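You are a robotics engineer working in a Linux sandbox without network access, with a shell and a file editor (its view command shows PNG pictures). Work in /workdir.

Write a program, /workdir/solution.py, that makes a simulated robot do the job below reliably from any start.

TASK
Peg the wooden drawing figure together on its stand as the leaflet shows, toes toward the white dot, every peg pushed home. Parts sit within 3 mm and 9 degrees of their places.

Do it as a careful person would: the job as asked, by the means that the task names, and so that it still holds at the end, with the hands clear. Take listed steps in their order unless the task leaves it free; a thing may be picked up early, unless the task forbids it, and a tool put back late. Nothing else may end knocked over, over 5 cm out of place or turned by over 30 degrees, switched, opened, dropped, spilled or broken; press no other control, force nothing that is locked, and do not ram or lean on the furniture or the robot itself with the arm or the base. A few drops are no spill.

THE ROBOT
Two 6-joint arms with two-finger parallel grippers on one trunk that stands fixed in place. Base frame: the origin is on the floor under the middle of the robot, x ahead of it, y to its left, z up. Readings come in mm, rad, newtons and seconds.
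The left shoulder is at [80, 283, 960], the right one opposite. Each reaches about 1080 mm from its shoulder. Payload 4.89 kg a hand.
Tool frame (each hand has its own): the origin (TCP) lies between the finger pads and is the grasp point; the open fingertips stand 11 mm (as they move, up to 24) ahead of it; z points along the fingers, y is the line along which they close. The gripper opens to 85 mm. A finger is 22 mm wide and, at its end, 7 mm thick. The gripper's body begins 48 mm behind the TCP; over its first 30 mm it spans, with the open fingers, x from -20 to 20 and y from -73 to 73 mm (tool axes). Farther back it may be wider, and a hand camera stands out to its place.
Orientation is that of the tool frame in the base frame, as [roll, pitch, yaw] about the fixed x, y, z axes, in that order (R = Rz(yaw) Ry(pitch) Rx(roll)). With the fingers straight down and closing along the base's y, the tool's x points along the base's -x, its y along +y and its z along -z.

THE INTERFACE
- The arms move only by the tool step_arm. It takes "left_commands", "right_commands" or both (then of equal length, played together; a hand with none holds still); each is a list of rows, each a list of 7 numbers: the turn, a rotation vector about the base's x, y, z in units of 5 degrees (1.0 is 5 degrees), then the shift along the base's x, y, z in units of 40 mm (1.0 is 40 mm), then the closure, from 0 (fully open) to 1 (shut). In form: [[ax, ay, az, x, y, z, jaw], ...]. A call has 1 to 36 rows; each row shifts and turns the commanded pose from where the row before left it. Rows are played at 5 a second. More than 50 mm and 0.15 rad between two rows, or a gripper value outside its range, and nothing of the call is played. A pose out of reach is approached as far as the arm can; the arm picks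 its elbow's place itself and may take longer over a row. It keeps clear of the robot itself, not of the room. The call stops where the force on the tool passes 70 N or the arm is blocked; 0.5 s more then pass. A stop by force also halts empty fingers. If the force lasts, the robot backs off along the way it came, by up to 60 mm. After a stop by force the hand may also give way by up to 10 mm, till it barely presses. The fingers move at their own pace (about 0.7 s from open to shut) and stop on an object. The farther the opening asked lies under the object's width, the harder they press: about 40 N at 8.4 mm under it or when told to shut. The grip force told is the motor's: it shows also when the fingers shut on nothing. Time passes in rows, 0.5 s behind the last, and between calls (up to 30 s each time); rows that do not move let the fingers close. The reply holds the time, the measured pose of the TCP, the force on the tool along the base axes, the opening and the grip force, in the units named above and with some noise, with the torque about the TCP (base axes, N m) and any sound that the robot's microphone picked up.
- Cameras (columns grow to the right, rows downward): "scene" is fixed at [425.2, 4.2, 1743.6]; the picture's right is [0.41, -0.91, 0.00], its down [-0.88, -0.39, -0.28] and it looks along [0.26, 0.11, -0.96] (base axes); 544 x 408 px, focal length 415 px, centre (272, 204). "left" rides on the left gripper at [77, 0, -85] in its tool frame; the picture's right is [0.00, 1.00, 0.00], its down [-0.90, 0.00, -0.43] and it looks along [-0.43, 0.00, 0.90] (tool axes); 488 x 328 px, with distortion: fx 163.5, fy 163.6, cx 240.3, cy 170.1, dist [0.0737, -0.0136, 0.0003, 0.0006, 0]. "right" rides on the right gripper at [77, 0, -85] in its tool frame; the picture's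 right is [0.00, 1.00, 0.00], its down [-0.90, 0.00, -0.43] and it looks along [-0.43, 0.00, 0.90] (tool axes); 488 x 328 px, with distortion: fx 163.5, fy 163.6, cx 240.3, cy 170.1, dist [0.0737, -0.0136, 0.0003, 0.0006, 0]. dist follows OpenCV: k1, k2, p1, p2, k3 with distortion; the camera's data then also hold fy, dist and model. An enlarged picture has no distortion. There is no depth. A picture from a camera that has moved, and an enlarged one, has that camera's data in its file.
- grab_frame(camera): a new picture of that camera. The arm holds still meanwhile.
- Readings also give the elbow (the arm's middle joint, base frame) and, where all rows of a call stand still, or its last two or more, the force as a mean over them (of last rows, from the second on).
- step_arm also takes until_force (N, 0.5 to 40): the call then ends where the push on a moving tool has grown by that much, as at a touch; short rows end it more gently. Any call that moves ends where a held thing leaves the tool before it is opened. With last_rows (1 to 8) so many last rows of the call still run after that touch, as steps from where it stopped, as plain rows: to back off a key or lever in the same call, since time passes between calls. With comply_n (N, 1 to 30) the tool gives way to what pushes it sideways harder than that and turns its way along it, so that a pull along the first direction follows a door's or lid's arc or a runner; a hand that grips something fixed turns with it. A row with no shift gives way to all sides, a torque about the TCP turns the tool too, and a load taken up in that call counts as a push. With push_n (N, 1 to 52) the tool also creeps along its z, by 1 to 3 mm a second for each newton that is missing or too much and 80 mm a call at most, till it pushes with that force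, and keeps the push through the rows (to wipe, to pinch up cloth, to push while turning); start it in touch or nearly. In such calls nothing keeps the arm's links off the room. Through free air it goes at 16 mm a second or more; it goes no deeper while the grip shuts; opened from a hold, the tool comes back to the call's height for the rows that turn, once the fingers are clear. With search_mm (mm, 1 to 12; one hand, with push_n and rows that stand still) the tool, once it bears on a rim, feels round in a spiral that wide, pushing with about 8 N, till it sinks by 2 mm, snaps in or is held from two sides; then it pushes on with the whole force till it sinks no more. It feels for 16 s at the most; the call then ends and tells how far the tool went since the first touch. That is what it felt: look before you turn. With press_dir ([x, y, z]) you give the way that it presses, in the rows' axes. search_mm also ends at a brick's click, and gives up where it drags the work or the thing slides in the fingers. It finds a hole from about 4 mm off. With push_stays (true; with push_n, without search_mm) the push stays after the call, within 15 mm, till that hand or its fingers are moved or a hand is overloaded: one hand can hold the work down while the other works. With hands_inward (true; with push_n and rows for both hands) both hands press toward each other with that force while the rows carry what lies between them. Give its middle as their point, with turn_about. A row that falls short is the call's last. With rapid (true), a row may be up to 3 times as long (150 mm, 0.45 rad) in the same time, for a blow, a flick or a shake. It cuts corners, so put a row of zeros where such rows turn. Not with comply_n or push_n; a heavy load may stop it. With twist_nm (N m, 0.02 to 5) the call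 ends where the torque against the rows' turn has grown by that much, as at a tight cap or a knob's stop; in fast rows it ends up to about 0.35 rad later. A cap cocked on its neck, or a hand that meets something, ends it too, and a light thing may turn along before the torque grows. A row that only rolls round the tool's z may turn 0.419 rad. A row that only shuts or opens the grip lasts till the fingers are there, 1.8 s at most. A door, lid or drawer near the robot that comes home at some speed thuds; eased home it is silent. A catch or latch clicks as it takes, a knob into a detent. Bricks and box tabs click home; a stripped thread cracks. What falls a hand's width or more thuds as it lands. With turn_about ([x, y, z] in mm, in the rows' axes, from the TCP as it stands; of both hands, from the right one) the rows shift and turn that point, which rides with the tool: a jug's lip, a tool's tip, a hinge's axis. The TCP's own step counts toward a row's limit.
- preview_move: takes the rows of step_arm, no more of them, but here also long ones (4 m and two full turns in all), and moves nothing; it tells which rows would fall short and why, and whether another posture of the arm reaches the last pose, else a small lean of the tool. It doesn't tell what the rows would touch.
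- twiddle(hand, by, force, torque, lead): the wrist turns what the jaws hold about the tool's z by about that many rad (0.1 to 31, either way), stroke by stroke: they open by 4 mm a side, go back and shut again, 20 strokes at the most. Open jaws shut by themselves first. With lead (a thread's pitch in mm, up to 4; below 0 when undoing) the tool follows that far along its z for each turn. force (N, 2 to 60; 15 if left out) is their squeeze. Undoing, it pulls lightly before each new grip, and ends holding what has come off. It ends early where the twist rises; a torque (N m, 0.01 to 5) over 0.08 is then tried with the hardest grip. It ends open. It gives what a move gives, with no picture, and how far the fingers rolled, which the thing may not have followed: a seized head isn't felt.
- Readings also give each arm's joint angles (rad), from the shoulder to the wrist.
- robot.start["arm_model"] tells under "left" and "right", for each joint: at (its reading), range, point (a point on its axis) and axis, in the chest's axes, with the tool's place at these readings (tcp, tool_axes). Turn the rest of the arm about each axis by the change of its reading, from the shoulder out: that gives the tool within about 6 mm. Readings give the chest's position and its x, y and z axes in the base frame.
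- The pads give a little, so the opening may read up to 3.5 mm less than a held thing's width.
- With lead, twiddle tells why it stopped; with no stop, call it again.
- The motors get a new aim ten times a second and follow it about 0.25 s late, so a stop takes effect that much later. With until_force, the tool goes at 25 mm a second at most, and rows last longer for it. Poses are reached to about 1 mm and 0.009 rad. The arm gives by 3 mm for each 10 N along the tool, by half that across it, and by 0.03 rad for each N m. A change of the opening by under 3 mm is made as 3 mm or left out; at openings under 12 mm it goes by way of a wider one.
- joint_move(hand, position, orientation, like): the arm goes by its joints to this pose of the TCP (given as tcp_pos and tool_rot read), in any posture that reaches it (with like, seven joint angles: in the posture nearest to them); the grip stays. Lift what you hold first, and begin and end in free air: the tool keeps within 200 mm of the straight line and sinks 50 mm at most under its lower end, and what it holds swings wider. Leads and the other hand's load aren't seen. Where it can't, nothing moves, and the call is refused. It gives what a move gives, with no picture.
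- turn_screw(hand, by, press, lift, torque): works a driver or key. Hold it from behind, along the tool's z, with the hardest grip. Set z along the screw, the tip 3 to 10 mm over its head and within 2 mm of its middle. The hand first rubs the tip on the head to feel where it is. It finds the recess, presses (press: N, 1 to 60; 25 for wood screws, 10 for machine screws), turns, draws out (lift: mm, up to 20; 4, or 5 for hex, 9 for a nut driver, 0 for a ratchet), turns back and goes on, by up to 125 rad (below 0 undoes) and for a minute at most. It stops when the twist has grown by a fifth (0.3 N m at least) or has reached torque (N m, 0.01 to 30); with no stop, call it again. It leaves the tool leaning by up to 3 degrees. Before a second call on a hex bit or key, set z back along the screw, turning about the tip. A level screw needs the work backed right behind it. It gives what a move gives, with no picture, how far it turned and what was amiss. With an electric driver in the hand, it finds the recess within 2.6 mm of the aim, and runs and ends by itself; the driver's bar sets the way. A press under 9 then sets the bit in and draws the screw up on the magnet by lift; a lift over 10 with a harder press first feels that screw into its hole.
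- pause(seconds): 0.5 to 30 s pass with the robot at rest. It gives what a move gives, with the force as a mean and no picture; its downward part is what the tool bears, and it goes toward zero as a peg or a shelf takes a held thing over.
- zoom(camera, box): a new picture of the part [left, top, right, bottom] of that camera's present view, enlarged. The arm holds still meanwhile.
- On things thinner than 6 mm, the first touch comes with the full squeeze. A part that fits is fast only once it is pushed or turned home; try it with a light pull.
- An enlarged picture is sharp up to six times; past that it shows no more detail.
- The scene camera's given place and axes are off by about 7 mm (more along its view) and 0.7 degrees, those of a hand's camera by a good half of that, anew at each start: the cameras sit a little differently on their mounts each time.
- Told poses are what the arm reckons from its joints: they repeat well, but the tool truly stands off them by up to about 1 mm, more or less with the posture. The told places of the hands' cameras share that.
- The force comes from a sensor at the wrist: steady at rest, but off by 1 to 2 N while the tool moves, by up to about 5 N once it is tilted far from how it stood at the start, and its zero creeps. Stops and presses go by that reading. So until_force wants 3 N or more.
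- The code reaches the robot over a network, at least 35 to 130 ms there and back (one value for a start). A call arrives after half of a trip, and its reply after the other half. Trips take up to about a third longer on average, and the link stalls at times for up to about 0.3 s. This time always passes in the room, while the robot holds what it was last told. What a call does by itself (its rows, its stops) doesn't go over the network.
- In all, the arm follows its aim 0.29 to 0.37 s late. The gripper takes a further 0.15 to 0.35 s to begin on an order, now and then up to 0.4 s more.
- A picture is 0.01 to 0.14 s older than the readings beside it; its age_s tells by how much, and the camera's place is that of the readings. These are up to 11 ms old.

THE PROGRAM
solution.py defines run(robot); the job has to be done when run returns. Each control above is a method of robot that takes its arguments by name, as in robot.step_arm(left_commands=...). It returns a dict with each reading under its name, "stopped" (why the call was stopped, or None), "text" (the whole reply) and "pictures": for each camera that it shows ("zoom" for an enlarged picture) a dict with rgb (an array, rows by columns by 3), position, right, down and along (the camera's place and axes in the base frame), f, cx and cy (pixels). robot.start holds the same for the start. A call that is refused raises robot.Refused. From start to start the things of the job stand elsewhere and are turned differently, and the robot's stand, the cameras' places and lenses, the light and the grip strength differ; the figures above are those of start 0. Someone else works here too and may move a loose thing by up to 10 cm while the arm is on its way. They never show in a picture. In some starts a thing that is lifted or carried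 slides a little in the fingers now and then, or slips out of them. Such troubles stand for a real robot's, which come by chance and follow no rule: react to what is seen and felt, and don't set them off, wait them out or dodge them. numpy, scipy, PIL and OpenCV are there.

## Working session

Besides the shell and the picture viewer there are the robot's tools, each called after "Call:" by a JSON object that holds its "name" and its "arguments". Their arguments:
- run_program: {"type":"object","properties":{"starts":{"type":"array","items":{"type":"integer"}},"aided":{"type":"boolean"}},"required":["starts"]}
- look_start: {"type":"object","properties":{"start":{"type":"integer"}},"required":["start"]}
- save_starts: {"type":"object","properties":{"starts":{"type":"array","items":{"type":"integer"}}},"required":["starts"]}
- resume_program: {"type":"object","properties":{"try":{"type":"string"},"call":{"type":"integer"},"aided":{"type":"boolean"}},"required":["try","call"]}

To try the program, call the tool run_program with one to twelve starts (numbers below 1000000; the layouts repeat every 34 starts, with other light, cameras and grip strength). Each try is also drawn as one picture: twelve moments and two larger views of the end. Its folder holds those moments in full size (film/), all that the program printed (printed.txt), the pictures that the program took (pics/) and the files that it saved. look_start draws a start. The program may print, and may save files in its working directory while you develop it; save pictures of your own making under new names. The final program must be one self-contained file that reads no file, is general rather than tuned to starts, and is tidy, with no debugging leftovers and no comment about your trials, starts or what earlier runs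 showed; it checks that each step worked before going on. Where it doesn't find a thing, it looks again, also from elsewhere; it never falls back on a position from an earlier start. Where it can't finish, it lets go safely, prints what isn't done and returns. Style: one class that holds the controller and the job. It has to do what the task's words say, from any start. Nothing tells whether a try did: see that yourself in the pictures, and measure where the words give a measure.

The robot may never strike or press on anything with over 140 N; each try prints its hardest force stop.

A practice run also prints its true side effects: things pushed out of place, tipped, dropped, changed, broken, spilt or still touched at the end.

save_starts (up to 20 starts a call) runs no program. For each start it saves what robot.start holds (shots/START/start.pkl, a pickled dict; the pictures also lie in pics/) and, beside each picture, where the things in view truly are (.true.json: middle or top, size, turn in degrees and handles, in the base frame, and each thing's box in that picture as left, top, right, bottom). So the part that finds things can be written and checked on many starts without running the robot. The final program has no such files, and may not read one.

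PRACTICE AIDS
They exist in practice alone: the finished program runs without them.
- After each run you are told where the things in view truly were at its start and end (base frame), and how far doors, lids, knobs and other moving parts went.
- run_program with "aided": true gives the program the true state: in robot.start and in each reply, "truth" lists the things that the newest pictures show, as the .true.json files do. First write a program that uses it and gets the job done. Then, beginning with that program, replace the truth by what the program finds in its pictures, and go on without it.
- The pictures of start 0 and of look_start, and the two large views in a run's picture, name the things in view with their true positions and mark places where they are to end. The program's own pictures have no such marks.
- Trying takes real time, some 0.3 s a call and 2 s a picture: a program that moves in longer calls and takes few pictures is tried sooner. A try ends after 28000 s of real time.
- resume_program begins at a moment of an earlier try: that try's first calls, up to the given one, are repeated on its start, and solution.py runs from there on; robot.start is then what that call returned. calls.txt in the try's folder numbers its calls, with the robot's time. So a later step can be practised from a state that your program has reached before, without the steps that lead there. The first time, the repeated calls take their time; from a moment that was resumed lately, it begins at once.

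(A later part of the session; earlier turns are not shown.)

Call:
{"name": "run_program", "arguments": {"starts": [35,36,37,41,48,49,50], "aided": true}}

```text
start 35: the program ran to its end; ended at 2227 s after 1803 calls; force stops 0; side effects: none; picture: runs/027_start35/film.png
truly, at the start (base frame, mm): figure stand middle [689.0, 54.0, 748.0], turned 131.0 degrees; wooden foot middle [738.0, 262.0, 753.0], turned -171.0 degrees; wooden shin middle [690.0, 363.0, 772.0], turned -90.0 degrees; wooden thigh middle [630.0, 386.0, 747.0], turned 177.0 degrees; wooden foot middle [611.0, -172.0, 753.0], turned -17.0 degrees; wooden shin middle [879.0, -263.0, 772.0], turned -90.0 degrees; wooden thigh middle [750.0, -377.0, 739.0], turned 44.0 degrees; wooden pelvis middle [823.0, 155.0, 757.0], turned -136.0 degrees; waist ball middle [913.0, -300.0, 752.0], turned -115.0 degrees; wooden chest middle [879.0, -107.0, 769.0], turned -90.0 degrees; wooden neck middle [897.0, 125.0, 750.0], turned -40.0 degrees; wooden head middle [883.0, 19.0, 758.0], turned 3.0 degrees; red beret middle [829.0, 279.0, 749.0], turned -165.0 degrees; wooden upper arm middle [674.0, 166.0, 764.0], turned 134.0 degrees; wooden forearm middle [614.0, 348.0, 760.0], turned -71.0 degrees; wooden hand middle [690.0, 285.0, 758.0], turned -90.0 degrees
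truly, at the end (base frame, mm): figure stand middle [690.0, 53.0, 748.0], turned 131.0 degrees; wooden foot middle [696.0, 72.0, 774.0], turned 127.0 degrees; wooden shin middle [746.0, 79.0, 774.0], turned 17.0 degrees; wooden thigh middle [790.0, 116.0, 764.0], turned 114.0 degrees; wooden foot middle [714.0, 53.0, 775.0], turned 128.0 degrees; wooden shin middle [729.0, 97.0, 774.0], turned -15.0 degrees; wooden thigh middle [773.0, 134.0, 766.0], turned 128.0 degrees; wooden pelvis middle [816.0, 154.0, 760.0], turned 129.0 degrees; waist ball middle [835.0, 169.0, 760.0], turned 126.0 degrees; wooden chest middle [863.0, 190.0, 763.0], turned -52.0 degrees; wooden neck middle [885.0, 208.0, 766.0], turned 128.0 degrees; wooden head middle [932.0, 234.0, 751.0], turned 40.0 degrees; red beret middle [948.0, 215.0, 750.0], turned -134.0 degrees; wooden upper arm middle [813.0, 297.0, 745.0], turned -26.0 degrees; wooden forearm middle [827.0, 332.0, 744.0], turned 164.0 degrees; wooden hand middle [690.0, 285.0, 758.0], turned -90.0 degrees
Setback at 1523 s: the hand and its hole cannot be made out.
Not done: foot, foot, shin, shin, thigh, thigh, pelvis, waist, chest, neck, head, beret, upper arm, upper arm, forearm, forearm, hand, hand, the last check (no foot was found).

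start 36: the program ran to its end; ended at 3436 s after 2833 calls; force stops 1, the hardest at 76 N; side effects: none; picture: runs/027_start36/film.png
truly, at the start (base frame, mm): figure stand middle [830.0, -9.0, 748.0], turned -177.0 degrees; wooden foot middle [665.0, -15.0, 753.0], turned -60.0 degrees; wooden shin middle [690.0, 313.0, 772.0], turned -90.0 degrees; wooden thigh middle [812.0, 322.0, 747.0], turned 170.0 degrees; wooden foot middle [619.0, -42.0, 753.0], turned 8.0 degrees; wooden shin middle [880.0, -313.0, 772.0], turned -90.0 degrees; wooden thigh middle [652.0, -218.0, 747.0], turned 179.0 degrees; wooden pelvis middle [679.0, 32.0, 757.0], turned 12.0 degrees; waist ball middle [654.0, -325.0, 752.0], turned -32.0 degrees; wooden chest middle [829.0, -157.0, 751.0], turned 83.0 degrees; wooden neck middle [739.0, 113.0, 750.0], turned 128.0 degrees; wooden head middle [926.0, -62.0, 758.0], turned 78.0 degrees; red beret middle [685.0, 102.0, 749.0], turned -112.0 degrees; wooden upper arm middle [737.0, 164.0, 764.0], turned 126.0 degrees; wooden forearm middle [777.0, 361.0, 760.0], turned 38.0 degrees; wooden hand middle [690.0, 235.0, 758.0], turned -90.0 degrees
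truly, at the end (base frame, mm): figure stand middle [840.0, -3.0, 748.0], turned -177.0 degrees; wooden foot middle [845.0, -7.0, 771.0], turned 122.0 degrees; wooden shin middle [815.0, -33.0, 766.0], turned -60.0 degrees; wooden thigh middle [814.0, -105.0, 748.0], turned 19.0 degrees; wooden foot middle [827.0, 5.0, 763.0], turned -177.0 degrees; wooden shin middle [721.0, -81.0, 745.0], turned -106.0 degrees; wooden thigh middle [794.0, -111.0, 757.0], turned 142.0 degrees; wooden pelvis middle [818.0, -150.0, 754.0], turned -163.0 degrees; waist ball middle [825.0, -175.0, 754.0], turned 20.0 degrees; wooden chest middle [834.0, -209.0, 753.0], turned -167.0 degrees; wooden neck middle [840.0, -235.0, 752.0], turned -161.0 degrees; wooden head middle [843.0, -262.0, 751.0], turned 2.0 degrees; red beret middle [814.0, -254.0, 748.0], turned -1.0 degrees; wooden upper arm middle [678.0, 27.0, 745.0], turned 110.0 degrees; wooden forearm middle [777.0, 361.0, 760.0], turned 38.0 degrees; wooden hand middle [690.0, 235.0, 758.0], turned -90.0 degrees
Setback at 776 s: the pelvis is not where it was.
Setback at 1348 s: the upper arm and its hole cannot be made out.
Setback at 1944 s: the right hand did not get hold of the foot.
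Setback at 2324 s: the right hand did not get hold of the foot.
Setback at 2522 s: the foot is not where it was.
Setback at 3055 s: the shin and its hole cannot be made out.
Setback at 3409 s: the left arm was stopped: stopped in row 4 (left hand): the force on the tool passed its limit at 76 N (the readings are from after the stop); the commanded pose is now the measured one.
Not done: shin, shin, thigh, thigh, pelvis, waist, chest, neck, head, beret, upper arm, upper arm, forearm, forearm, hand, hand, the last check (the left arm was stopped: stopped in row 4 (left hand): the force on the tool passed its limit at 76 N (the readings are from after the stop); the commanded pose is now the measured one).

start 37: the program did not end by itself; ended at 1436 s after 1107 calls; force stops 0; side effects: none; picture: runs/027_start37/film.png
truly, at the start (base frame, mm): figure stand middle [883.0, 24.0, 748.0], turned 18.0 degrees; wooden foot middle [738.0, 31.0, 753.0], turned 160.0 degrees; wooden shin middle [740.0, 313.0, 772.0], turned -90.0 degrees; wooden thigh middle [679.0, 293.0, 747.0], turned -65.0 degrees; wooden foot middle [660.0, 135.0, 753.0], turned -100.0 degrees; wooden shin middle [930.0, -313.0, 772.0], turned -90.0 degrees; wooden thigh middle [692.0, -253.0, 747.0], turned -21.0 degrees; wooden pelvis middle [755.0, 114.0, 757.0], turned -4.0 degrees; waist ball middle [705.0, -426.0, 744.0], turned -69.0 degrees; wooden chest middle [741.0, -94.0, 767.0], turned 99.0 degrees; wooden neck middle [954.0, 210.0, 750.0], turned -167.0 degrees; wooden head middle [686.0, -65.0, 758.0], turned -23.0 degrees; red beret middle [889.0, 226.0, 748.0], turned -62.0 degrees; wooden upper arm middle [974.0, 158.0, 745.0], turned -89.0 degrees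; wooden forearm middle [814.0, 350.0, 760.0], turned -52.0 degrees; wooden hand middle [740.0, 235.0, 758.0], turned -90.0 degrees
truly, at the end (base frame, mm): figure stand middle [883.0, 23.0, 748.0], turned 17.0 degrees; wooden foot middle [897.0, 18.0, 763.0], turned 17.0 degrees; wooden shin middle [895.0, 26.0, 801.0], turned 22.0 degrees; wooden thigh middle [895.0, 26.0, 858.0], turned 178.0 degrees; wooden foot middle [873.0, 11.0, 763.0], turned 16.0 degrees; wooden shin middle [871.0, 19.0, 801.0], turned 5.0 degrees; wooden thigh middle [871.0, 19.0, 858.0], turned 106.0 degrees; wooden pelvis middle [883.0, 23.0, 902.0], turned -164.0 degrees; waist ball middle [883.0, 23.0, 925.0], turned 178.0 degrees; wooden chest middle [883.0, 23.0, 958.0], turned -163.0 degrees; wooden neck middle [883.0, 23.0, 985.0], turned -156.0 degrees; wooden head middle [883.0, 23.0, 1007.0], turned 84.0 degrees; red beret middle [883.0, 23.0, 1028.0], turned 56.0 degrees; wooden upper arm middle [923.0, 35.0, 997.0], turned -108.0 degrees; wooden forearm middle [814.0, 350.0, 760.0], turned -52.0 degrees; wooden hand middle [740.0, 235.0, 758.0], turned -90.0 degrees

start 41: the program ran to its end; ended at 1737 s after 1404 calls; force stops 0; side effects: none; picture: runs/027_start41/film.png
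truly, at the start (base frame, mm): figure stand middle [838.0, 152.0, 748.0], turned 148.0 degrees; wooden foot middle [729.0, 324.0, 753.0], turned -159.0 degrees; wooden shin middle [690.0, 413.0, 772.0], turned -90.0 degrees; wooden thigh middle [946.0, 374.0, 765.0], turned 57.0 degrees; wooden foot middle [589.0, 110.0, 738.0], turned 90.0 degrees; wooden shin middle [880.0, -213.0, 772.0], turned -90.0 degrees; wooden thigh middle [737.0, -258.0, 747.0], turned 155.0 degrees; wooden pelvis middle [716.0, 218.0, 757.0], turned 92.0 degrees; waist ball middle [900.0, -270.0, 752.0], turned 147.0 degrees; wooden chest middle [694.0, 34.0, 767.0], turned 156.0 degrees; wooden neck middle [671.0, 157.0, 750.0], turned -132.0 degrees; wooden head middle [822.0, -2.0, 758.0], turned 174.0 degrees; red beret middle [921.0, 285.0, 748.0], turned -72.0 degrees; wooden upper arm middle [663.0, 204.0, 764.0], turned -86.0 degrees; wooden forearm middle [633.0, 224.0, 760.0], turned -97.0 degrees; wooden hand middle [690.0, 335.0, 758.0], turned -90.0 degrees
truly, at the end (base frame, mm): figure stand middle [838.0, 152.0, 748.0], turned 147.0 degrees; wooden foot middle [832.0, 167.0, 763.0], turned 146.0 degrees; wooden shin middle [849.0, 146.0, 801.0], turned -118.0 degrees; wooden thigh middle [849.0, 146.0, 858.0], turned 21.0 degrees; wooden foot middle [853.0, 153.0, 763.0], turned 147.0 degrees; wooden shin middle [828.0, 159.0, 801.0], turned -149.0 degrees; wooden thigh middle [827.0, 159.0, 858.0], turned 73.0 degrees; wooden pelvis middle [838.0, 153.0, 902.0], turned 148.0 degrees; waist ball middle [838.0, 153.0, 925.0], turned -138.0 degrees; wooden chest middle [838.0, 153.0, 958.0], turned 148.0 degrees; wooden neck middle [838.0, 153.0, 985.0], turned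 15.0 degrees; wooden head middle [838.0, 153.0, 1007.0], turned 131.0 degrees; red beret middle [838.0, 153.0, 1028.0], turned -67.0 degrees; wooden upper arm middle [803.0, 175.0, 997.0], turned 2.0 degrees; wooden forearm middle [784.0, 186.0, 1029.0], turned -7.0 degrees; wooden hand middle [907.0, 108.0, 1053.0], turned -33.0 degrees
Setback at 211 s: the foot is not where it was.
Setback at 1381 s: the left arm was stopped on its way: stopped in row 18 (left hand): the held thing left the tool; the commanded pose is now the measured one.
The figure stands whole on its stand.

start 48: the program ran to its end; ended at 1609 s after 1264 calls; force stops 0; side effects: none; picture: runs/027_start48/film.png
truly, at the start (base frame, mm): figure stand middle [852.0, -30.0, 748.0], turned -18.0 degrees; wooden foot middle [974.0, 99.0, 753.0], turned -166.0 degrees; wooden shin middle [740.0, 263.0, 772.0], turned -90.0 degrees; wooden thigh middle [799.0, 272.0, 747.0], turned -13.0 degrees; wooden foot middle [671.0, -108.0, 753.0], turned -81.0 degrees; wooden shin middle [930.0, -363.0, 772.0], turned -90.0 degrees; wooden thigh middle [778.0, -286.0, 747.0], turned 176.0 degrees; wooden pelvis middle [710.0, -42.0, 757.0], turned 15.0 degrees; waist ball middle [895.0, -274.0, 752.0], turned 18.0 degrees; wooden chest middle [930.0, -207.0, 769.0], turned -90.0 degrees; wooden neck middle [890.0, 82.0, 750.0], turned 3.0 degrees; wooden head middle [818.0, -141.0, 758.0], turned 130.0 degrees; red beret middle [972.0, 178.0, 749.0], turned 2.0 degrees; wooden upper arm middle [716.0, 35.0, 764.0], turned -145.0 degrees; wooden forearm middle [961.0, 266.0, 760.0], turned 20.0 degrees; wooden hand middle [740.0, 185.0, 758.0], turned -90.0 degrees
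truly, at the end (base frame, mm): figure stand middle [851.0, -32.0, 748.0], turned -19.0 degrees; wooden foot middle [860.0, -44.0, 763.0], turned -19.0 degrees; wooden shin middle [863.0, -36.0, 801.0], turned 92.0 degrees; wooden thigh middle [839.0, -27.0, 858.0], turned 70.0 degrees; wooden foot middle [837.0, -36.0, 763.0], turned -19.0 degrees; wooden shin middle [840.0, -27.0, 801.0], turned 77.0 degrees; wooden thigh middle [863.0, -36.0, 858.0], turned 71.0 degrees; wooden pelvis middle [851.0, -32.0, 902.0], turned 160.0 degrees; waist ball middle [851.0, -32.0, 925.0], turned 2.0 degrees; wooden chest middle [851.0, -32.0, 958.0], turned 161.0 degrees; wooden neck middle [851.0, -32.0, 985.0], turned 1.0 degrees; wooden head middle [851.0, -32.0, 1007.0], turned 135.0 degrees; red beret middle [851.0, -31.0, 1028.0], turned -48.0 degrees; wooden upper arm middle [812.0, -18.0, 997.0], turned -177.0 degrees; wooden forearm middle [792.0, -12.0, 1030.0], turned -144.0 degrees; wooden hand middle [775.0, -6.0, 1054.0], turned 162.0 degrees
The figure stands whole on its stand.

start 49: the program ran to its end; ended at 1235 s after 1274 calls; force stops 0; side effects: none; picture: runs/027_start49/film.png
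truly, at the start (base frame, mm): figure stand middle [713.0, 178.0, 748.0], turned 107.0 degrees; wooden foot middle [955.0, 223.0, 753.0], turned 70.0 degrees; wooden shin middle [740.0, 463.0, 772.0], turned -90.0 degrees; wooden thigh middle [967.0, 418.0, 747.0], turned 28.0 degrees; wooden foot middle [843.0, 56.0, 753.0], turned 141.0 degrees; wooden shin middle [930.0, -163.0, 772.0], turned -90.0 degrees; wooden thigh middle [790.0, -99.0, 752.0], turned 91.0 degrees; wooden pelvis middle [881.0, 350.0, 757.0], turned 121.0 degrees; waist ball middle [678.0, -175.0, 752.0], turned -62.0 degrees; wooden chest middle [730.0, 58.0, 767.0], turned 20.0 degrees; wooden neck middle [791.0, 324.0, 745.0], turned -78.0 degrees; wooden head middle [663.0, -62.0, 758.0], turned 127.0 degrees; red beret middle [842.0, 256.0, 749.0], turned -20.0 degrees; wooden upper arm middle [854.0, 212.0, 764.0], turned -6.0 degrees; wooden forearm middle [665.0, 381.0, 760.0], turned -64.0 degrees; wooden hand middle [740.0, 385.0, 758.0], turned -90.0 degrees
truly, at the end (base frame, mm): figure stand middle [713.0, 178.0, 748.0], turned 107.0 degrees; wooden foot middle [725.0, 168.0, 763.0], turned 107.0 degrees; wooden shin middle [717.0, 165.0, 801.0], turned -158.0 degrees; wooden thigh middle [967.0, 418.0, 747.0], turned 28.0 degrees; wooden foot middle [718.0, 192.0, 763.0], turned 107.0 degrees; wooden shin middle [899.0, -111.0, 745.0], turned -10.0 degrees; wooden thigh middle [790.0, -99.0, 752.0], turned 90.0 degrees; wooden pelvis middle [881.0, 350.0, 757.0], turned 121.0 degrees; waist ball middle [678.0, -175.0, 752.0], turned -62.0 degrees; wooden chest middle [730.0, 58.0, 767.0], turned 20.0 degrees; wooden neck middle [791.0, 324.0, 745.0], turned -78.0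 degrees; wooden head middle [663.0, -62.0, 758.0], turned 127.0 degrees; red beret middle [842.0, 256.0, 749.0], turned -20.0 degrees; wooden upper arm middle [854.0, 212.0, 764.0], turned -6.0 degrees; wooden forearm middle [665.0, 381.0, 760.0], turned -64.0 degrees; wooden hand middle [740.0, 385.0, 758.0], turned -90.0 degrees
Setback at 346 s: the right arm was stopped on its way: stopped in row 29 (right hand): the held thing left the tool; the commanded pose is now the measured one.
Setback at 463 s: there is no way to grip the shin.
Setback at 510 s: there is no way to grip the shin.
Setback at 560 s: there is no way to grip the shin.
Setback at 610 s: there is no way to grip the shin.
Setback at 663 s: there is no way to grip the shin.
Setback at 712 s: there is no way to grip the shin.
Setback at 761 s: there is no way to grip the shin.
Setback at 810 s: there is no way to grip the shin.
Setback at 860 s: there is no way to grip the shin.
Setback at 911 s: there is no way to grip the shin.
Setback at 965 s: there is no way to grip the shin.
Setback at 1016 s: there is no way to grip the shin.
Setback at 1068 s: there is no way to grip the shin.
Setback at 1119 s: there is no way to grip the shin.
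Setback at 1172 s: there is no way to grip the shin.
Setback at 1224 s: there is no way to grip the shin.
Not done: shin, thigh, thigh, pelvis, waist, chest, neck, head, beret, upper arm, upper arm, forearm, forearm, hand, hand, the last check (there is no way to grip the shin).

start 50: the program ran to its end; ended at 1410 s after 1217 calls; force stops 0; side effects: none; picture: runs/027_start50/film.png
truly, at the start (base frame, mm): figure stand middle [725.0, -6.0, 748.0], turned 10.0 degrees; wooden foot middle [912.0, 158.0, 753.0], turned 1.0 degrees; wooden shin middle [690.0, 313.0, 772.0], turned -90.0 degrees; wooden thigh middle [851.0, 349.0, 747.0], turned 143.0 degrees; wooden foot middle [833.0, -92.0, 753.0], turned -94.0 degrees; wooden shin middle [880.0, -313.0, 772.0], turned -90.0 degrees; wooden thigh middle [589.0, -395.0, 739.0], turned -154.0 degrees; wooden pelvis middle [835.0, 221.0, 752.0], turned 91.0 degrees; waist ball middle [944.0, -373.0, 744.0], turned -146.0 degrees; wooden chest middle [880.0, -157.0, 769.0], turned -90.0 degrees; wooden neck middle [917.0, 1.0, 750.0], turned -42.0 degrees; wooden head middle [604.0, 2.0, 750.0], turned -73.0 degrees; red beret middle [882.0, 100.0, 749.0], turned 42.0 degrees; wooden upper arm middle [833.0, 165.0, 764.0], turned -14.0 degrees; wooden forearm middle [621.0, 263.0, 760.0], turned -148.0 degrees; wooden hand middle [690.0, 235.0, 758.0], turned -90.0 degrees
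truly, at the end (base frame, mm): figure stand middle [725.0, -6.0, 748.0], turned 10.0 degrees; wooden foot middle [739.0, -12.0, 763.0], turned 10.0 degrees; wooden shin middle [738.0, -3.0, 801.0], turned 97.0 degrees; wooden thigh middle [738.0, -3.0, 858.0], turned 100.0 degrees; wooden foot middle [715.0, -16.0, 763.0], turned 11.0 degrees; wooden shin middle [713.0, -8.0, 801.0], turned -79.0 degrees; wooden thigh middle [713.0, -7.0, 858.0], turned -45.0 degrees; wooden pelvis middle [725.0, -5.0, 902.0], turned 9.0 degrees; waist ball middle [725.0, -6.0, 925.0], turned 81.0 degrees; wooden chest middle [725.0, -6.0, 958.0], turned -170.0 degrees; wooden neck middle [725.0, -6.0, 985.0], turned -70.0 degrees; wooden head middle [725.0, -5.0, 1007.0], turned -58.0 degrees; red beret middle [725.0, -5.0, 1028.0], turned -10.0 degrees; wooden upper arm middle [766.0, 2.0, 997.0], turned -24.0 degrees; wooden forearm middle [663.0, -17.0, 1029.0], turned 93.0 degrees; wooden hand middle [645.0, -19.0, 1054.0], turned 180.0 degrees
The figure stands whole on its stand.
```

```bash
cd /workdir; for s in 35 36 37; do echo == $s; grep -n -A14 SABOTAGE runs/027_start$s/log.txt | cut -c1-220; done; tail -5 runs/027_start37/printed.txt; tail -5 runs/027_start37/log.txt; dmesg 2>/dev/null | tail -3
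```

```text
== 35
109:1049 t1388   SABOTAGE 7.0
110-1066 t1425   force [-3.2 -1.4 1.5]
111-1069 t1430 GRIP hand at[784 -263 762] t0>35 r53/w8/d13/x-4=2.2
112-1076 t1443   look 0.91 [-0.5 0.1 0.8 0.2 -0.6 -0.1]
113-1089 t1478   held 0.76 [-0.3 -0.9 -0.1 -0.1 -0.1 0.1] gap 8.0
114-1102 t1494   sight [2.1 1.6 0.3 0.5 -2.0 16.9] [19 19 46 53] [1 22 13 101]
115-1110 t1503   sight [-3.4 3.0 0.3 1.3 1.8 15.4] [15 18 50 53 34 49] [1 9 13 101 40 115]
116-1120 t1523   sight [-2.7 2.0 0.4 1.0 2.0 15.2] [16 18 51 53 37 47 40 48] [1 10 12 101 40 116 1 99]
117-1120 t1523   SETBACK RuntimeError the hand and its hole cannot be made out
118-1161 t1567   there forearm [21. 22. 37.] [110. 103. 103.]
119-1165 t1572   there forearm [12. 17. 41. 57.] [111. 103. 103.  98.]
120-1171 t1580   there forearm [16. 17. 41. 56. 18.] [110. 102. 103.  98.  87.]
121-1176 t1586   there forearm [16. 15. 42. 61. 17.  8.] [110. 102. 103.  98.  86.  91.]
122-1176 t1586   there forearm [47.  0. 80.] [138.   0. 117.]
123-1176 t1586   there upper arm [21. 13. 61.] [131. 126. 124.]
== 36
90:940 t1233   SABOTAGE -7.0
91-956 t1265   force [0.5 1.5 3.4]
92-959 t1270 GRIP upper arm at[737 164 768] t0>29 l60/w15/d6/x-5=2.5
93-966 t1292   look 0.87 [0.2 0.4 -0.0 -0.2 0.4 -0.2]
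94-979 t1316   held 0.86 [-1.3 -0.1 -0.1 0.4 -0.1 -0.2] gap 14.5
95-990 t1326   sight [0.4 0.2 1.1 -0.9 -0.5 17.7] [74 77 49 57] [1 74 9 313]
96-997 t1334   sight [-0.3 -0.2 0.9 -2.7 0.1 17.4] [74 76 50 56 54 60] [1 82 15 312 8 100]
97-1005 t1348   sight [-0.7 -2.5 -2.6 -8.2 0.5 17.0] [74 76 50 56 54 60 51 65] [0 83 18 314 22 98 42 236]
98-1005 t1348   SETBACK RuntimeError the upper arm and its hole cannot be made out
99-1048 t1394   there beret [0. 1. 0.] [83. 22. 83.]
100-1048 t1394   there head [26. 32. 20.] [105. 101. 107.]
101-1052 t1399   there head [28. 32. 21. 11.] [106. 107. 107. 104.]
102-1056 t1406   there head [30. 33. 22. 11. 25.] [106. 106. 108. 104. 110.]
103-1061 t1415   there head [31. 33. 22. 11. 27. 12.] [106. 107. 109. 104. 110. 100.]
104-1061 t1415   there neck [ 0. 34.  3.] [51. 60. 45.]
== 37
98:1024 t1322   SABOTAGE 6.0
99-1041 t1356   force [-0.4 -2.3 0.7]
100-1044 t1361 GRIP forearm at[672 -307 763] t0>31 l60/w12/d20/x-4=2.0
101-1051 t1375   look 0.90 [-0.1 -0.1 -0.0 -0.1 -0.1 -0.2]
102-1064 t1399   held 0.85 [-0.0 0.0 0.0 0.0 -0.0 0.0] gap 11.5
103-1074 t1408   sight [0.1 -0.3 -1.1 1.0 -1.6 17.3] [47 51 54 58] [12 40 11 88]
104-1080 t1413   sight [-0.0 1.6 -0.5 6.8 -1.9 17.2] [47 51 54 59 45 49] [24 26 90 93 140 149]
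105-1091 t1420   depth [0.3 0.2 0.2 -0.2 -0.2 0.0] [-0.5 0.1 0.2]
106-1091 t1420   square -0.3
107-1100 t1426   seat [0.1 -0.8 0.6 -5.5 0.5 -0.3] 0.14 3.71
1074 t1408   sight [0.1 -0.3 -1.1 1.0 -1.6 17.3] [47 51 54 58] [12 40 11 88]
1080 t1413   sight [-0.0 1.6 -0.5 6.8 -1.9 17.2] [47 51 54 59 45 49] [24 26 90 93 140 149]
1091 t1420   depth [0.3 0.2 0.2 -0.2 -0.2 0.0] [-0.5 0.1 0.2]
1091 t1420   square -0.3
1100 t1426   seat [0.1 -0.8 0.6 -5.5 0.5 -0.3] 0.14 3.71
```

```bash
cd /workdir; cat dev/moves.py; python dev/moves.py 027_start35 027_start36 027_start37 | cut -c1-220 | head -60
```

```text
"""unintended movements in an aided run"""
import sys,re,numpy as np
for run in sys.argv[1:]:
    d=f'/workdir/runs/{run}'; print('==',run)
    spans=[]
    for l in open(d+'/log.txt'):
        m=re.match(r'(\d+) t\d+ (GRIP|DETOUR) ([a-z ]+) at',l)
        if m: spans.append((int(m[1]),m[3]))
    calls={int(l.split()[0]):l.strip() for l in open(d+'/calls.log')}
    for l in open(d+'/truth.log'):
        m=re.match(r'(\d+) (.*) (\[.*\]) -> (\[.*\]) tilt (\S+)',l)
        if not m: continue
        n=int(m[1]); a,b=np.array(eval(m[3])),np.array(eval(m[4])); kinds=[k for s,k in spans if s<n][-1:]
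        if kinds and kinds[0] in m[2]: continue
        if np.linalg.norm(a-b)>4.5: print(n,m[2],a.astype(int),b.astype(int),'tilt',m[5],'| busy with',kinds,calls.get(n,'zoom')[len(m[1]):][:50])
== 027_start35
1065 wooden thigh [696  45 858] [702  48 859] tilt 2 | busy with ['pelvis']  step_arm {'left_commands': 7} 1423.5 [689.4, 63.8
1065 wooden thigh [681  63 858] [685  67 859] tilt 3 | busy with ['pelvis']  step_arm {'left_commands': 7} 1423.5 [689.4, 63.8
1065 waist ball [689  54 925] [695  58 926] tilt 0 | busy with ['pelvis']  step_arm {'left_commands': 7} 1423.5 [689.4, 63.8
1065 wooden chest [689  54 958] [695  58 959] tilt 0 | busy with ['pelvis']  step_arm {'left_commands': 7} 1423.5 [689.4, 63.8
1065 wooden neck [689  54 985] [695  59 986] tilt 0 | busy with ['pelvis']  step_arm {'left_commands': 7} 1423.5 [689.4, 63.8
1065 wooden head [ 689   53 1007] [ 695   59 1008] tilt 0 | busy with ['pelvis']  step_arm {'left_commands': 7} 1423.5 [689.4, 63.8
1065 red beret [ 689   54 1028] [ 695   59 1029] tilt 0 | busy with ['pelvis']  step_arm {'left_commands': 7} 1423.5 [689.4, 63.8
1065 wooden upper arm [662  85 999] [668  90 998] tilt 32 | busy with ['pelvis']  step_arm {'left_commands': 7} 1423.5 [689.4, 63.8
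1065 wooden forearm [ 649  100 1030] [ 654  106 1031] tilt 34 | busy with ['pelvis']  step_arm {'left_commands': 7} 1423.5 [689.4, 63.8
1067 wooden chest [695  58 959] [699  61 958] tilt 4 | busy with ['pelvis']  step_arm {'left_commands': 1} 1426.2 [689.6, 63.9
1067 wooden neck [695  59 986] [700  62 985] tilt 4 | busy with ['pelvis']  step_arm {'left_commands': 1} 1426.2 [689.6, 63.9
1067 wooden head [ 695   59 1008] [ 701   63 1007] tilt 4 | busy with ['pelvis']  step_arm {'left_commands': 1} 1426.2 [689.6, 63.9
1067 red beret [ 695   59 1029] [ 702   64 1028] tilt 4 | busy with ['pelvis']  step_arm {'left_commands': 1} 1426.2 [689.6, 63.9
1067 wooden upper arm [668  90 998] [674  94 997] tilt 32 | busy with ['pelvis']  step_arm {'left_commands': 1} 1426.2 [689.6, 63.9
1067 wooden forearm [ 654  106 1031] [ 662  112 1030] tilt 34 | busy with ['pelvis']  step_arm {'left_commands': 1} 1426.2 [689.6, 63.9
1224 wooden shin [698  43 801] [704  49 803] tilt 14 | busy with ['pelvis']  step_arm {'left_commands': 1} 1676.9 [681.8, 46.0
1224 wooden thigh [702  48 859] [718  59 858] tilt 20 | busy with ['pelvis']  step_arm {'left_commands': 1} 1676.9 [681.8, 46.0
1224 wooden shin [681  63 801] [688  68 803] tilt 14 | busy with ['pelvis']  step_arm {'left_commands': 1} 1676.9 [681.8, 46.0
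1224 wooden thigh [685  67 859] [702  78 859] tilt 20 | busy with ['pelvis']  step_arm {'left_commands': 1} 1676.9 [681.8, 46.0
1224 waist ball [697  60 925] [730  84 921] tilt 29 | busy with ['pelvis']  step_arm {'left_commands': 1} 1676.9 [681.8, 46.0
1224 wooden chest [699  61 958] [744  95 950] tilt 33 | busy with ['pelvis']  step_arm {'left_commands': 1} 1676.9 [681.8, 46.0
1224 wooden neck [702  64 985] [756 104 973] tilt 35 | busy with ['pelvis']  step_arm {'left_commands': 1} 1676.9 [681.8, 46.0
1224 wooden head [ 703   65 1006] [766 113 991] tilt 38 | busy with ['pelvis']  step_arm {'left_commands': 1} 1676.9 [681.8, 46.0
1224 red beret [ 704   66 1028] [ 776  121 1007] tilt 38 | busy with ['pelvis']  step_arm {'left_commands': 1} 1676.9 [681.8, 46.0
1224 wooden upper arm [676  96 997] [735 140 984] tilt 44 | busy with ['pelvis']  step_arm {'left_commands': 1} 1676.9 [681.8, 46.0
1224 wooden forearm [ 665  113 1030] [ 736  168 1011] tilt 47 | busy with ['pelvis']  step_arm {'left_commands': 1} 1676.9 [681.8, 46.0
1225 waist ball [730  84 921] [735  87 920] tilt 32 | busy with ['pelvis']  pause {'seconds': 0.5} 1678.0 None
1225 wooden chest [744  95 950] [751 100 947] tilt 37 | busy with ['pelvis']  pause {'seconds': 0.5} 1678.0 None
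1225 wooden neck [756 104 973] [764 110 969] tilt 40 | busy with ['pelvis']  pause {'seconds': 0.5} 1678.0 None
1225 wooden head [766 113 991] [776 119 985] tilt 42 | busy with ['pelvis']  pause {'seconds': 0.5} 1678.0 None
1225 red beret [ 776  121 1007] [ 787  127 1001] tilt 42 | busy with ['pelvis']  pause {'seconds': 0.5} 1678.0 None
1225 wooden upper arm [735 140 984] [744 146 979] tilt 47 | busy with ['pelvis']  pause {'seconds': 0.5} 1678.0 None
1225 wooden forearm [ 736  168 1011] [ 748  175 1005] tilt 49 | busy with ['pelvis']  pause {'seconds': 0.5} 1678.0 None
1226 wooden thigh [718  59 858] [724  63 858] tilt 24 | busy with ['pelvis']  step_arm {'left_commands': 1} 1679.8 [681.8, 46.0
1226 wooden thigh [705  80 858] [709  83 858] tilt 25 | busy with ['pelvis']  step_arm {'left_commands': 1} 1679.8 [681.8, 46.0
1226 waist ball [735  87 920] [741  92 918] tilt 36 | busy with ['pelvis']  step_arm {'left_commands': 1} 1679.8 [681.8, 46.0
1226 wooden chest [751 100 947] [759 105 944] tilt 42 | busy with ['pelvis']  step_arm {'left_commands': 1} 1679.8 [681.8, 46.0
1226 wooden neck [764 110 969] [774 116 964] tilt 45 | busy with ['pelvis']  step_arm {'left_commands': 1} 1679.8 [681.8, 46.0
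1226 wooden head [776 119 985] [787 126 980] tilt 48 | busy with ['pelvis']  step_arm {'left_commands': 1} 1679.8 [681.8, 46.0
1226 red beret [ 787  127 1001] [799 135 994] tilt 48 | busy with ['pelvis']  step_arm {'left_commands': 1} 1679.8 [681.8, 46.0
1226 wooden upper arm [744 146 979] [755 154 974] tilt 51 | busy with ['pelvis']  step_arm {'left_commands': 1} 1679.8 [681.8, 46.0
1226 wooden forearm [ 748  175 1005] [761 184 997] tilt 54 | busy with ['pelvis']  step_arm {'left_commands': 1} 1679.8 [681.8, 46.0
1227 wooden foot [704  49 763] [706  51 767] tilt 13 | busy with ['pelvis']  step_arm {'left_commands': 7} 1682.0 [658.8, 26.6
1227 wooden chest [759 105 944] [763 108 946] tilt 43 | busy with ['pelvis']  step_arm {'left_commands': 7} 1682.0 [658.8, 26.6
1227 wooden neck [774 116 964] [778 119 966] tilt 46 | busy with ['pelvis']  step_arm {'left_commands': 7} 1682.0 [658.8, 26.6
1227 red beret [799 135 994] [804 138 994] tilt 49 | busy with ['pelvis']  step_arm {'left_commands': 7} 1682.0 [658.8, 26.6
1227 wooden upper arm [755 154 974] [759 155 977] tilt 50 | busy with ['pelvis']  step_arm {'left_commands': 7} 1682.0 [658.8, 26.6
1227 wooden forearm [761 184 997] [ 765  185 1001] tilt 53 | busy with ['pelvis']  step_arm {'left_commands': 7} 1682.0 [658.8, 26.6
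1228 wooden foot [689  69 765] [692  71 770] tilt 27 | busy with ['pelvis']  step_arm {'left_commands': 3} 1684.1 [619.3, 6.4,
1228 wooden shin [709  52 806] [717  59 808] tilt 32 | busy with ['pelvis']  step_arm {'left_commands': 3} 1684.1 [619.3, 6.4,
1228 wooden thigh [726  65 860] [742  80 856] tilt 36 | busy with ['pelvis']  step_arm {'left_commands': 3} 1684.1 [619.3, 6.4,
1228 wooden shin [693  72 806] [701  79 808] tilt 33 | busy with ['pelvis']  step_arm {'left_commands': 3} 1684.1 [619.3, 6.4,
1228 wooden thigh [712  86 859] [727 101 855] tilt 37 | busy with ['pelvis']  step_arm {'left_commands': 3} 1684.1 [619.3, 6.4,
1228 waist ball [744  94 920] [768 118 909] tilt 45 | busy with ['pelvis']  step_arm {'left_commands': 3} 1684.1 [619.3, 6.4,
1228 wooden chest [763 108 946] [788 134 932] tilt 50 | busy with ['pelvis']  step_arm {'left_commands': 3} 1684.1 [619.3, 6.4,
1228 wooden neck [778 119 966] [804 146 949] tilt 52 | busy with ['pelvis']  step_arm {'left_commands': 3} 1684.1 [619.3, 6.4,
1228 wooden head [791 128 980] [819 157 962] tilt 55 | busy with ['pelvis']  step_arm {'left_commands': 3} 1684.1 [619.3, 6.4,
1228 red beret [804 138 994] [833 168 974] tilt 55 | busy with ['pelvis']  step_arm {'left_commands': 3} 1684.1 [619.3, 6.4,
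1228 wooden upper arm [759 155 977] [786 184 958] tilt 57 | busy with ['pelvis']  step_arm {'left_commands': 3} 1684.1 [619.3, 6.4,Traceback (most recent call last):
  File "/workdir/dev/moves.py", line 15, in <module>
    if np.linalg.norm(a-b)>4.5: print(n,m[2],a.astype(int),b.astype(int),'tilt',m[5],'| busy with',kinds,calls.get(n,'zoom')[len(m[1]):][:50])
                                ~~~~~^^^^^^^^^^^^^^^^^^^^^^^^^^^^^^^^^^^^^^^^^^^^^^^^^^^^^^^^^^^^^^^^^^^^^^^^^^^^^^^^^^^^^^^^^^^^^^^^^^^^^^^^^
BrokenPipeError: [Errno 32] Broken pipe
```

```bash
cd /workdir; sed -n 117,175p runs/027_start35/log.txt | cut -c1-200; echo; cat runs/027_start49/log.txt | cut -c1-200 | sed -n 10,40p; ls runs/027_start49 runs/027_start49/dbg | head -60
```

```text
1120 t1523   SETBACK RuntimeError the hand and its hole cannot be made out
1161 t1567   there forearm [21. 22. 37.] [110. 103. 103.]
1165 t1572   there forearm [12. 17. 41. 57.] [111. 103. 103.  98.]
1171 t1580   there forearm [16. 17. 41. 56. 18.] [110. 102. 103.  98.  87.]
1176 t1586   there forearm [16. 15. 42. 61. 17.  8.] [110. 102. 103.  98.  86.  91.]
1176 t1586   there forearm [47.  0. 80.] [138.   0. 117.]
1176 t1586   there upper arm [21. 13. 61.] [131. 126. 124.]
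1181 t1593   there upper arm [28. 11. 70.  0.] [132. 126. 124.   0.]
1187 t1603   there upper arm [17. 17. 71.  0. 59.] [133. 126. 124.   0. 119.]
1192 t1609   there upper arm [16. 16. 81.  0. 55. 37.] [132. 126. 123.   2. 119. 128.]
1192 t1609   there beret [10.  1. 63.] [86. 37. 85.]
1196 t1615   there beret [10.  0. 65. 79.] [85. 28. 84. 89.]
1196 t1615  inspect gone ['forearm', 'upper arm'] stand:0.91 foot:0.84 foot:0.82 shin:0.95 shin:0.94 thigh:0.90 thigh:0.85 pelvis:0.18 waist:0.30 chest:0.32 neck:0.43 head:0.32 beret:0.37 upper arm:0.
1196 t1615      foot [-1.9 -0.3 -0.2 -0.1 0.1 0.2] [-12.6 6.3 5.6]
1196 t1615      foot [-2.0 -0.4 -1.0 0.0 -0.4 0.1] [12.6 5.9 5.5]
1196 t1615      shin [-1.3 0.6 0.2 -0.1 -0.0 0.0] [12.4 1.9 48.8]
1196 t1615      shin [-1.6 0.4 0.0 -0.1 0.2 0.0] [-12.8 2.6 48.9]
1196 t1615      thigh [0.8 -0.9 0.3 -0.1 -0.2 -0.0] [-12.7 7.0 106.1]
1196 t1615      thigh [-1.5 -0.6 -0.2 -0.1 0.1 0.0] [12.4 6.2 106.1]
1196 t1615      pelvis [-2.0 0.4 1.0 1.0 -10.2 0.4] [0.7 -0.6 148.3]
1196 t1615      waist [-2.6 -0.4 0.2 0.2 -0.0 0.3] [1.0 0.7 172.7]
1196 t1615      chest [2.6 0.7 5.9 -0.1 -0.2 0.2] [0.9 5.1 207.5]
1196 t1615      neck [0.3 0.2 0.0 0.3 -0.2 -0.5] [0.3 8.5 231.4]
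1196 t1615      head [0.1 -0.3 0.4 -0.1 -0.0 -0.5] [0.0 11.8 255.1]
1196 t1615      beret [-1.6 -0.2 -0.2 -0.3 -0.0 -0.1] [0.1 14.5 274.0]
1196 t1615      upper arm [0.5 0.0 0.1 -0.3 0.1 -1.6] [-40.7 5.8 242.1]
1196 t1615      forearm [-1.4 -2.9 0.2 -0.5 0.4 -0.5] [-61.6 8.3 274.1]
1200 t1622   held 0.72 [0.1 -1.8 0.1 0.3 0.0 0.2] gap 8.0
1205 t1640   held 0.49 [-0.2 1.2 -0.0 -0.5 -0.1 -0.2] gap 8.0
1211 t1654   STRAIGHTEN 2.28
1211 t1654 GRIP pelvis at[689 52 908] t2>0 l38/w45/d4/x1=2.6
1225 t1678   miss None 0.0 45.2
1277 t1722   there forearm [17. 24.  0.] [143. 121. 140.]
1277 t1722   there upper arm [16. 10.  0.] [145. 124. 145.]
1277 t1722   there beret [5. 2. 0.] [77. 82. 86.]
1277 t1722   there head [15. 23.  0.] [105. 105. 109.]
1281 t1728   there head [12. 20.  0.  8.] [105. 105. 109.  84.]
1281 t1728   there neck [2. 3. 0.] [49. 48. 46.]
1284 t1731   there neck [2. 1. 0. 3.] [48. 48. 46. 41.]
1284 t1731   there chest [29. 30.  3.] [236. 268. 231.]
1284 t1731   there waist [2. 9. 0.] [73. 77. 78.]
1284 t1731   there pelvis [ 7. 21.  5.] [145. 176. 149.]
1284 t1731   there thigh [8. 4. 3.] [ 96. 157. 130.]
1284 t1731   there thigh [ 1. 30. 15.] [157. 156. 156.]
1284 t1731   there shin [ 4. 18. 16.] [138. 143. 143.]
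1284 t1731   there shin [1. 8. 5.] [141. 144. 145.]
1284 t1731   there foot [6. 5. 5.] [ 80. 104.  95.]
1284 t1731   there foot [5. 9. 9.] [101.  98. 104.]
1284 t1731  inspect gone ['forearm', 'upper arm', 'beret', 'head', 'neck', 'chest', 'waist', 'pelvis', 'thigh', 'thigh', 'shin', 'shin', 'foot', 'foot'] stand:0.61

263 t292   sight [0.2 -0.3 0.1 -0.9 -0.1 17.6] [114 142 66 89] [230 280 224 234]
279 t305   depth [-0.7 0.1 -0.0 0.2 -0.1 -0.0] [0.1 -0.1 0.0]
288 t310   seat [-1.1 -0.3 0.4 0.3 -0.2 0.0] 0.89 -0.91
288 t310 GRIP shin at[930 -163 778] t0>1 r15/w16/d17/x-0=0.8
296 t327   look 0.93 [-0.1 0.1 0.0 -0.3 -0.1 -0.3]
305 t346   SETBACK RuntimeError the right arm was stopped on its way: stopped in row 29 (right hand): the held thing left the tool; the comman
364 t390 GRIP shin at[740 463 778] t0>1 l0/w16/d17/x-0=0.8
370 t403   look 0.96 [-0.0 0.3 -0.0 -0.0 -0.2 0.1]
384 t426   held 0.80 [0.6 0.3 -0.0 0.2 -0.1 -0.3] gap 15.7
395 t436   sight [-0.1 -0.1 -0.5 0.6 0.0 17.2] [56 66 60 75] [121 132 130 142]
406 t443   depth [0.1 0.4 0.1 -0.1 0.6 7.8] [0.0 0.4 0.2]
417 t449   sight [0.1 -0.0 0.1 0.7 0.4 17.2] [59 67 63 75] [123 132 124 141]
428 t457   depth [0.2 -0.1 0.4 -0.0 -0.0 -0.2] [0.0 0.5 0.4]
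437 t463   seat [1.1 0.9 0.5 -0.1 -0.0 -0.3] 0.96 -13.04
437 t463 GRIP none
437 t463 DETOUR none
437 t463   SETBACK RuntimeError there is no way to grip the shin
493 t510 GRIP none
493 t510 DETOUR none
493 t510   SETBACK RuntimeError there is no way to grip the shin
545 t560 GRIP none
545 t560 DETOUR none
545 t560   SETBACK RuntimeError there is no way to grip the shin
599 t610 GRIP none
599 t610 DETOUR none
599 t610   SETBACK RuntimeError there is no way to grip the shin
653 t663 GRIP none
653 t663 DETOUR none
653 t663   SETBACK RuntimeError there is no way to grip the shin
711 t712 GRIP none
711 t712 DETOUR none
runs/027_start49:
calls.log
calls.txt
ck.txt
ck_1044.pkl
ck_1102.pkl
ck_1160.pkl
ck_1218.pkl
ck_1273.pkl
ck_182.pkl
ck_234.pkl
ck_288.pkl
ck_305.pkl
ck_307.pkl
ck_437.pkl
ck_493.pkl
ck_545.pkl
ck_599.pkl
ck_653.pkl
ck_711.pkl
ck_768.pkl
ck_824.pkl
ck_876.pkl
ck_932.pkl
ck_984.pkl
dbg
film
film.png
log.txt
pics
printed.txt
solution.py
truth.log

runs/027_start49/dbg:
0188_look.jpg
0198_held.jpg
0209_sight.jpg
0225_depth.jpg
0234_seat.jpg
0239_look.jpg
0252_held.jpg
0263_sight.jpg
0279_depth.jpg
0288_seat.jpg
0296_look.jpg
0370_look.jpg
0384_held.jpg
0395_sight.jpg
0406_depth.jpg
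0417_sight.jpg
0428_depth.jpg
0437_seat.jpg
```

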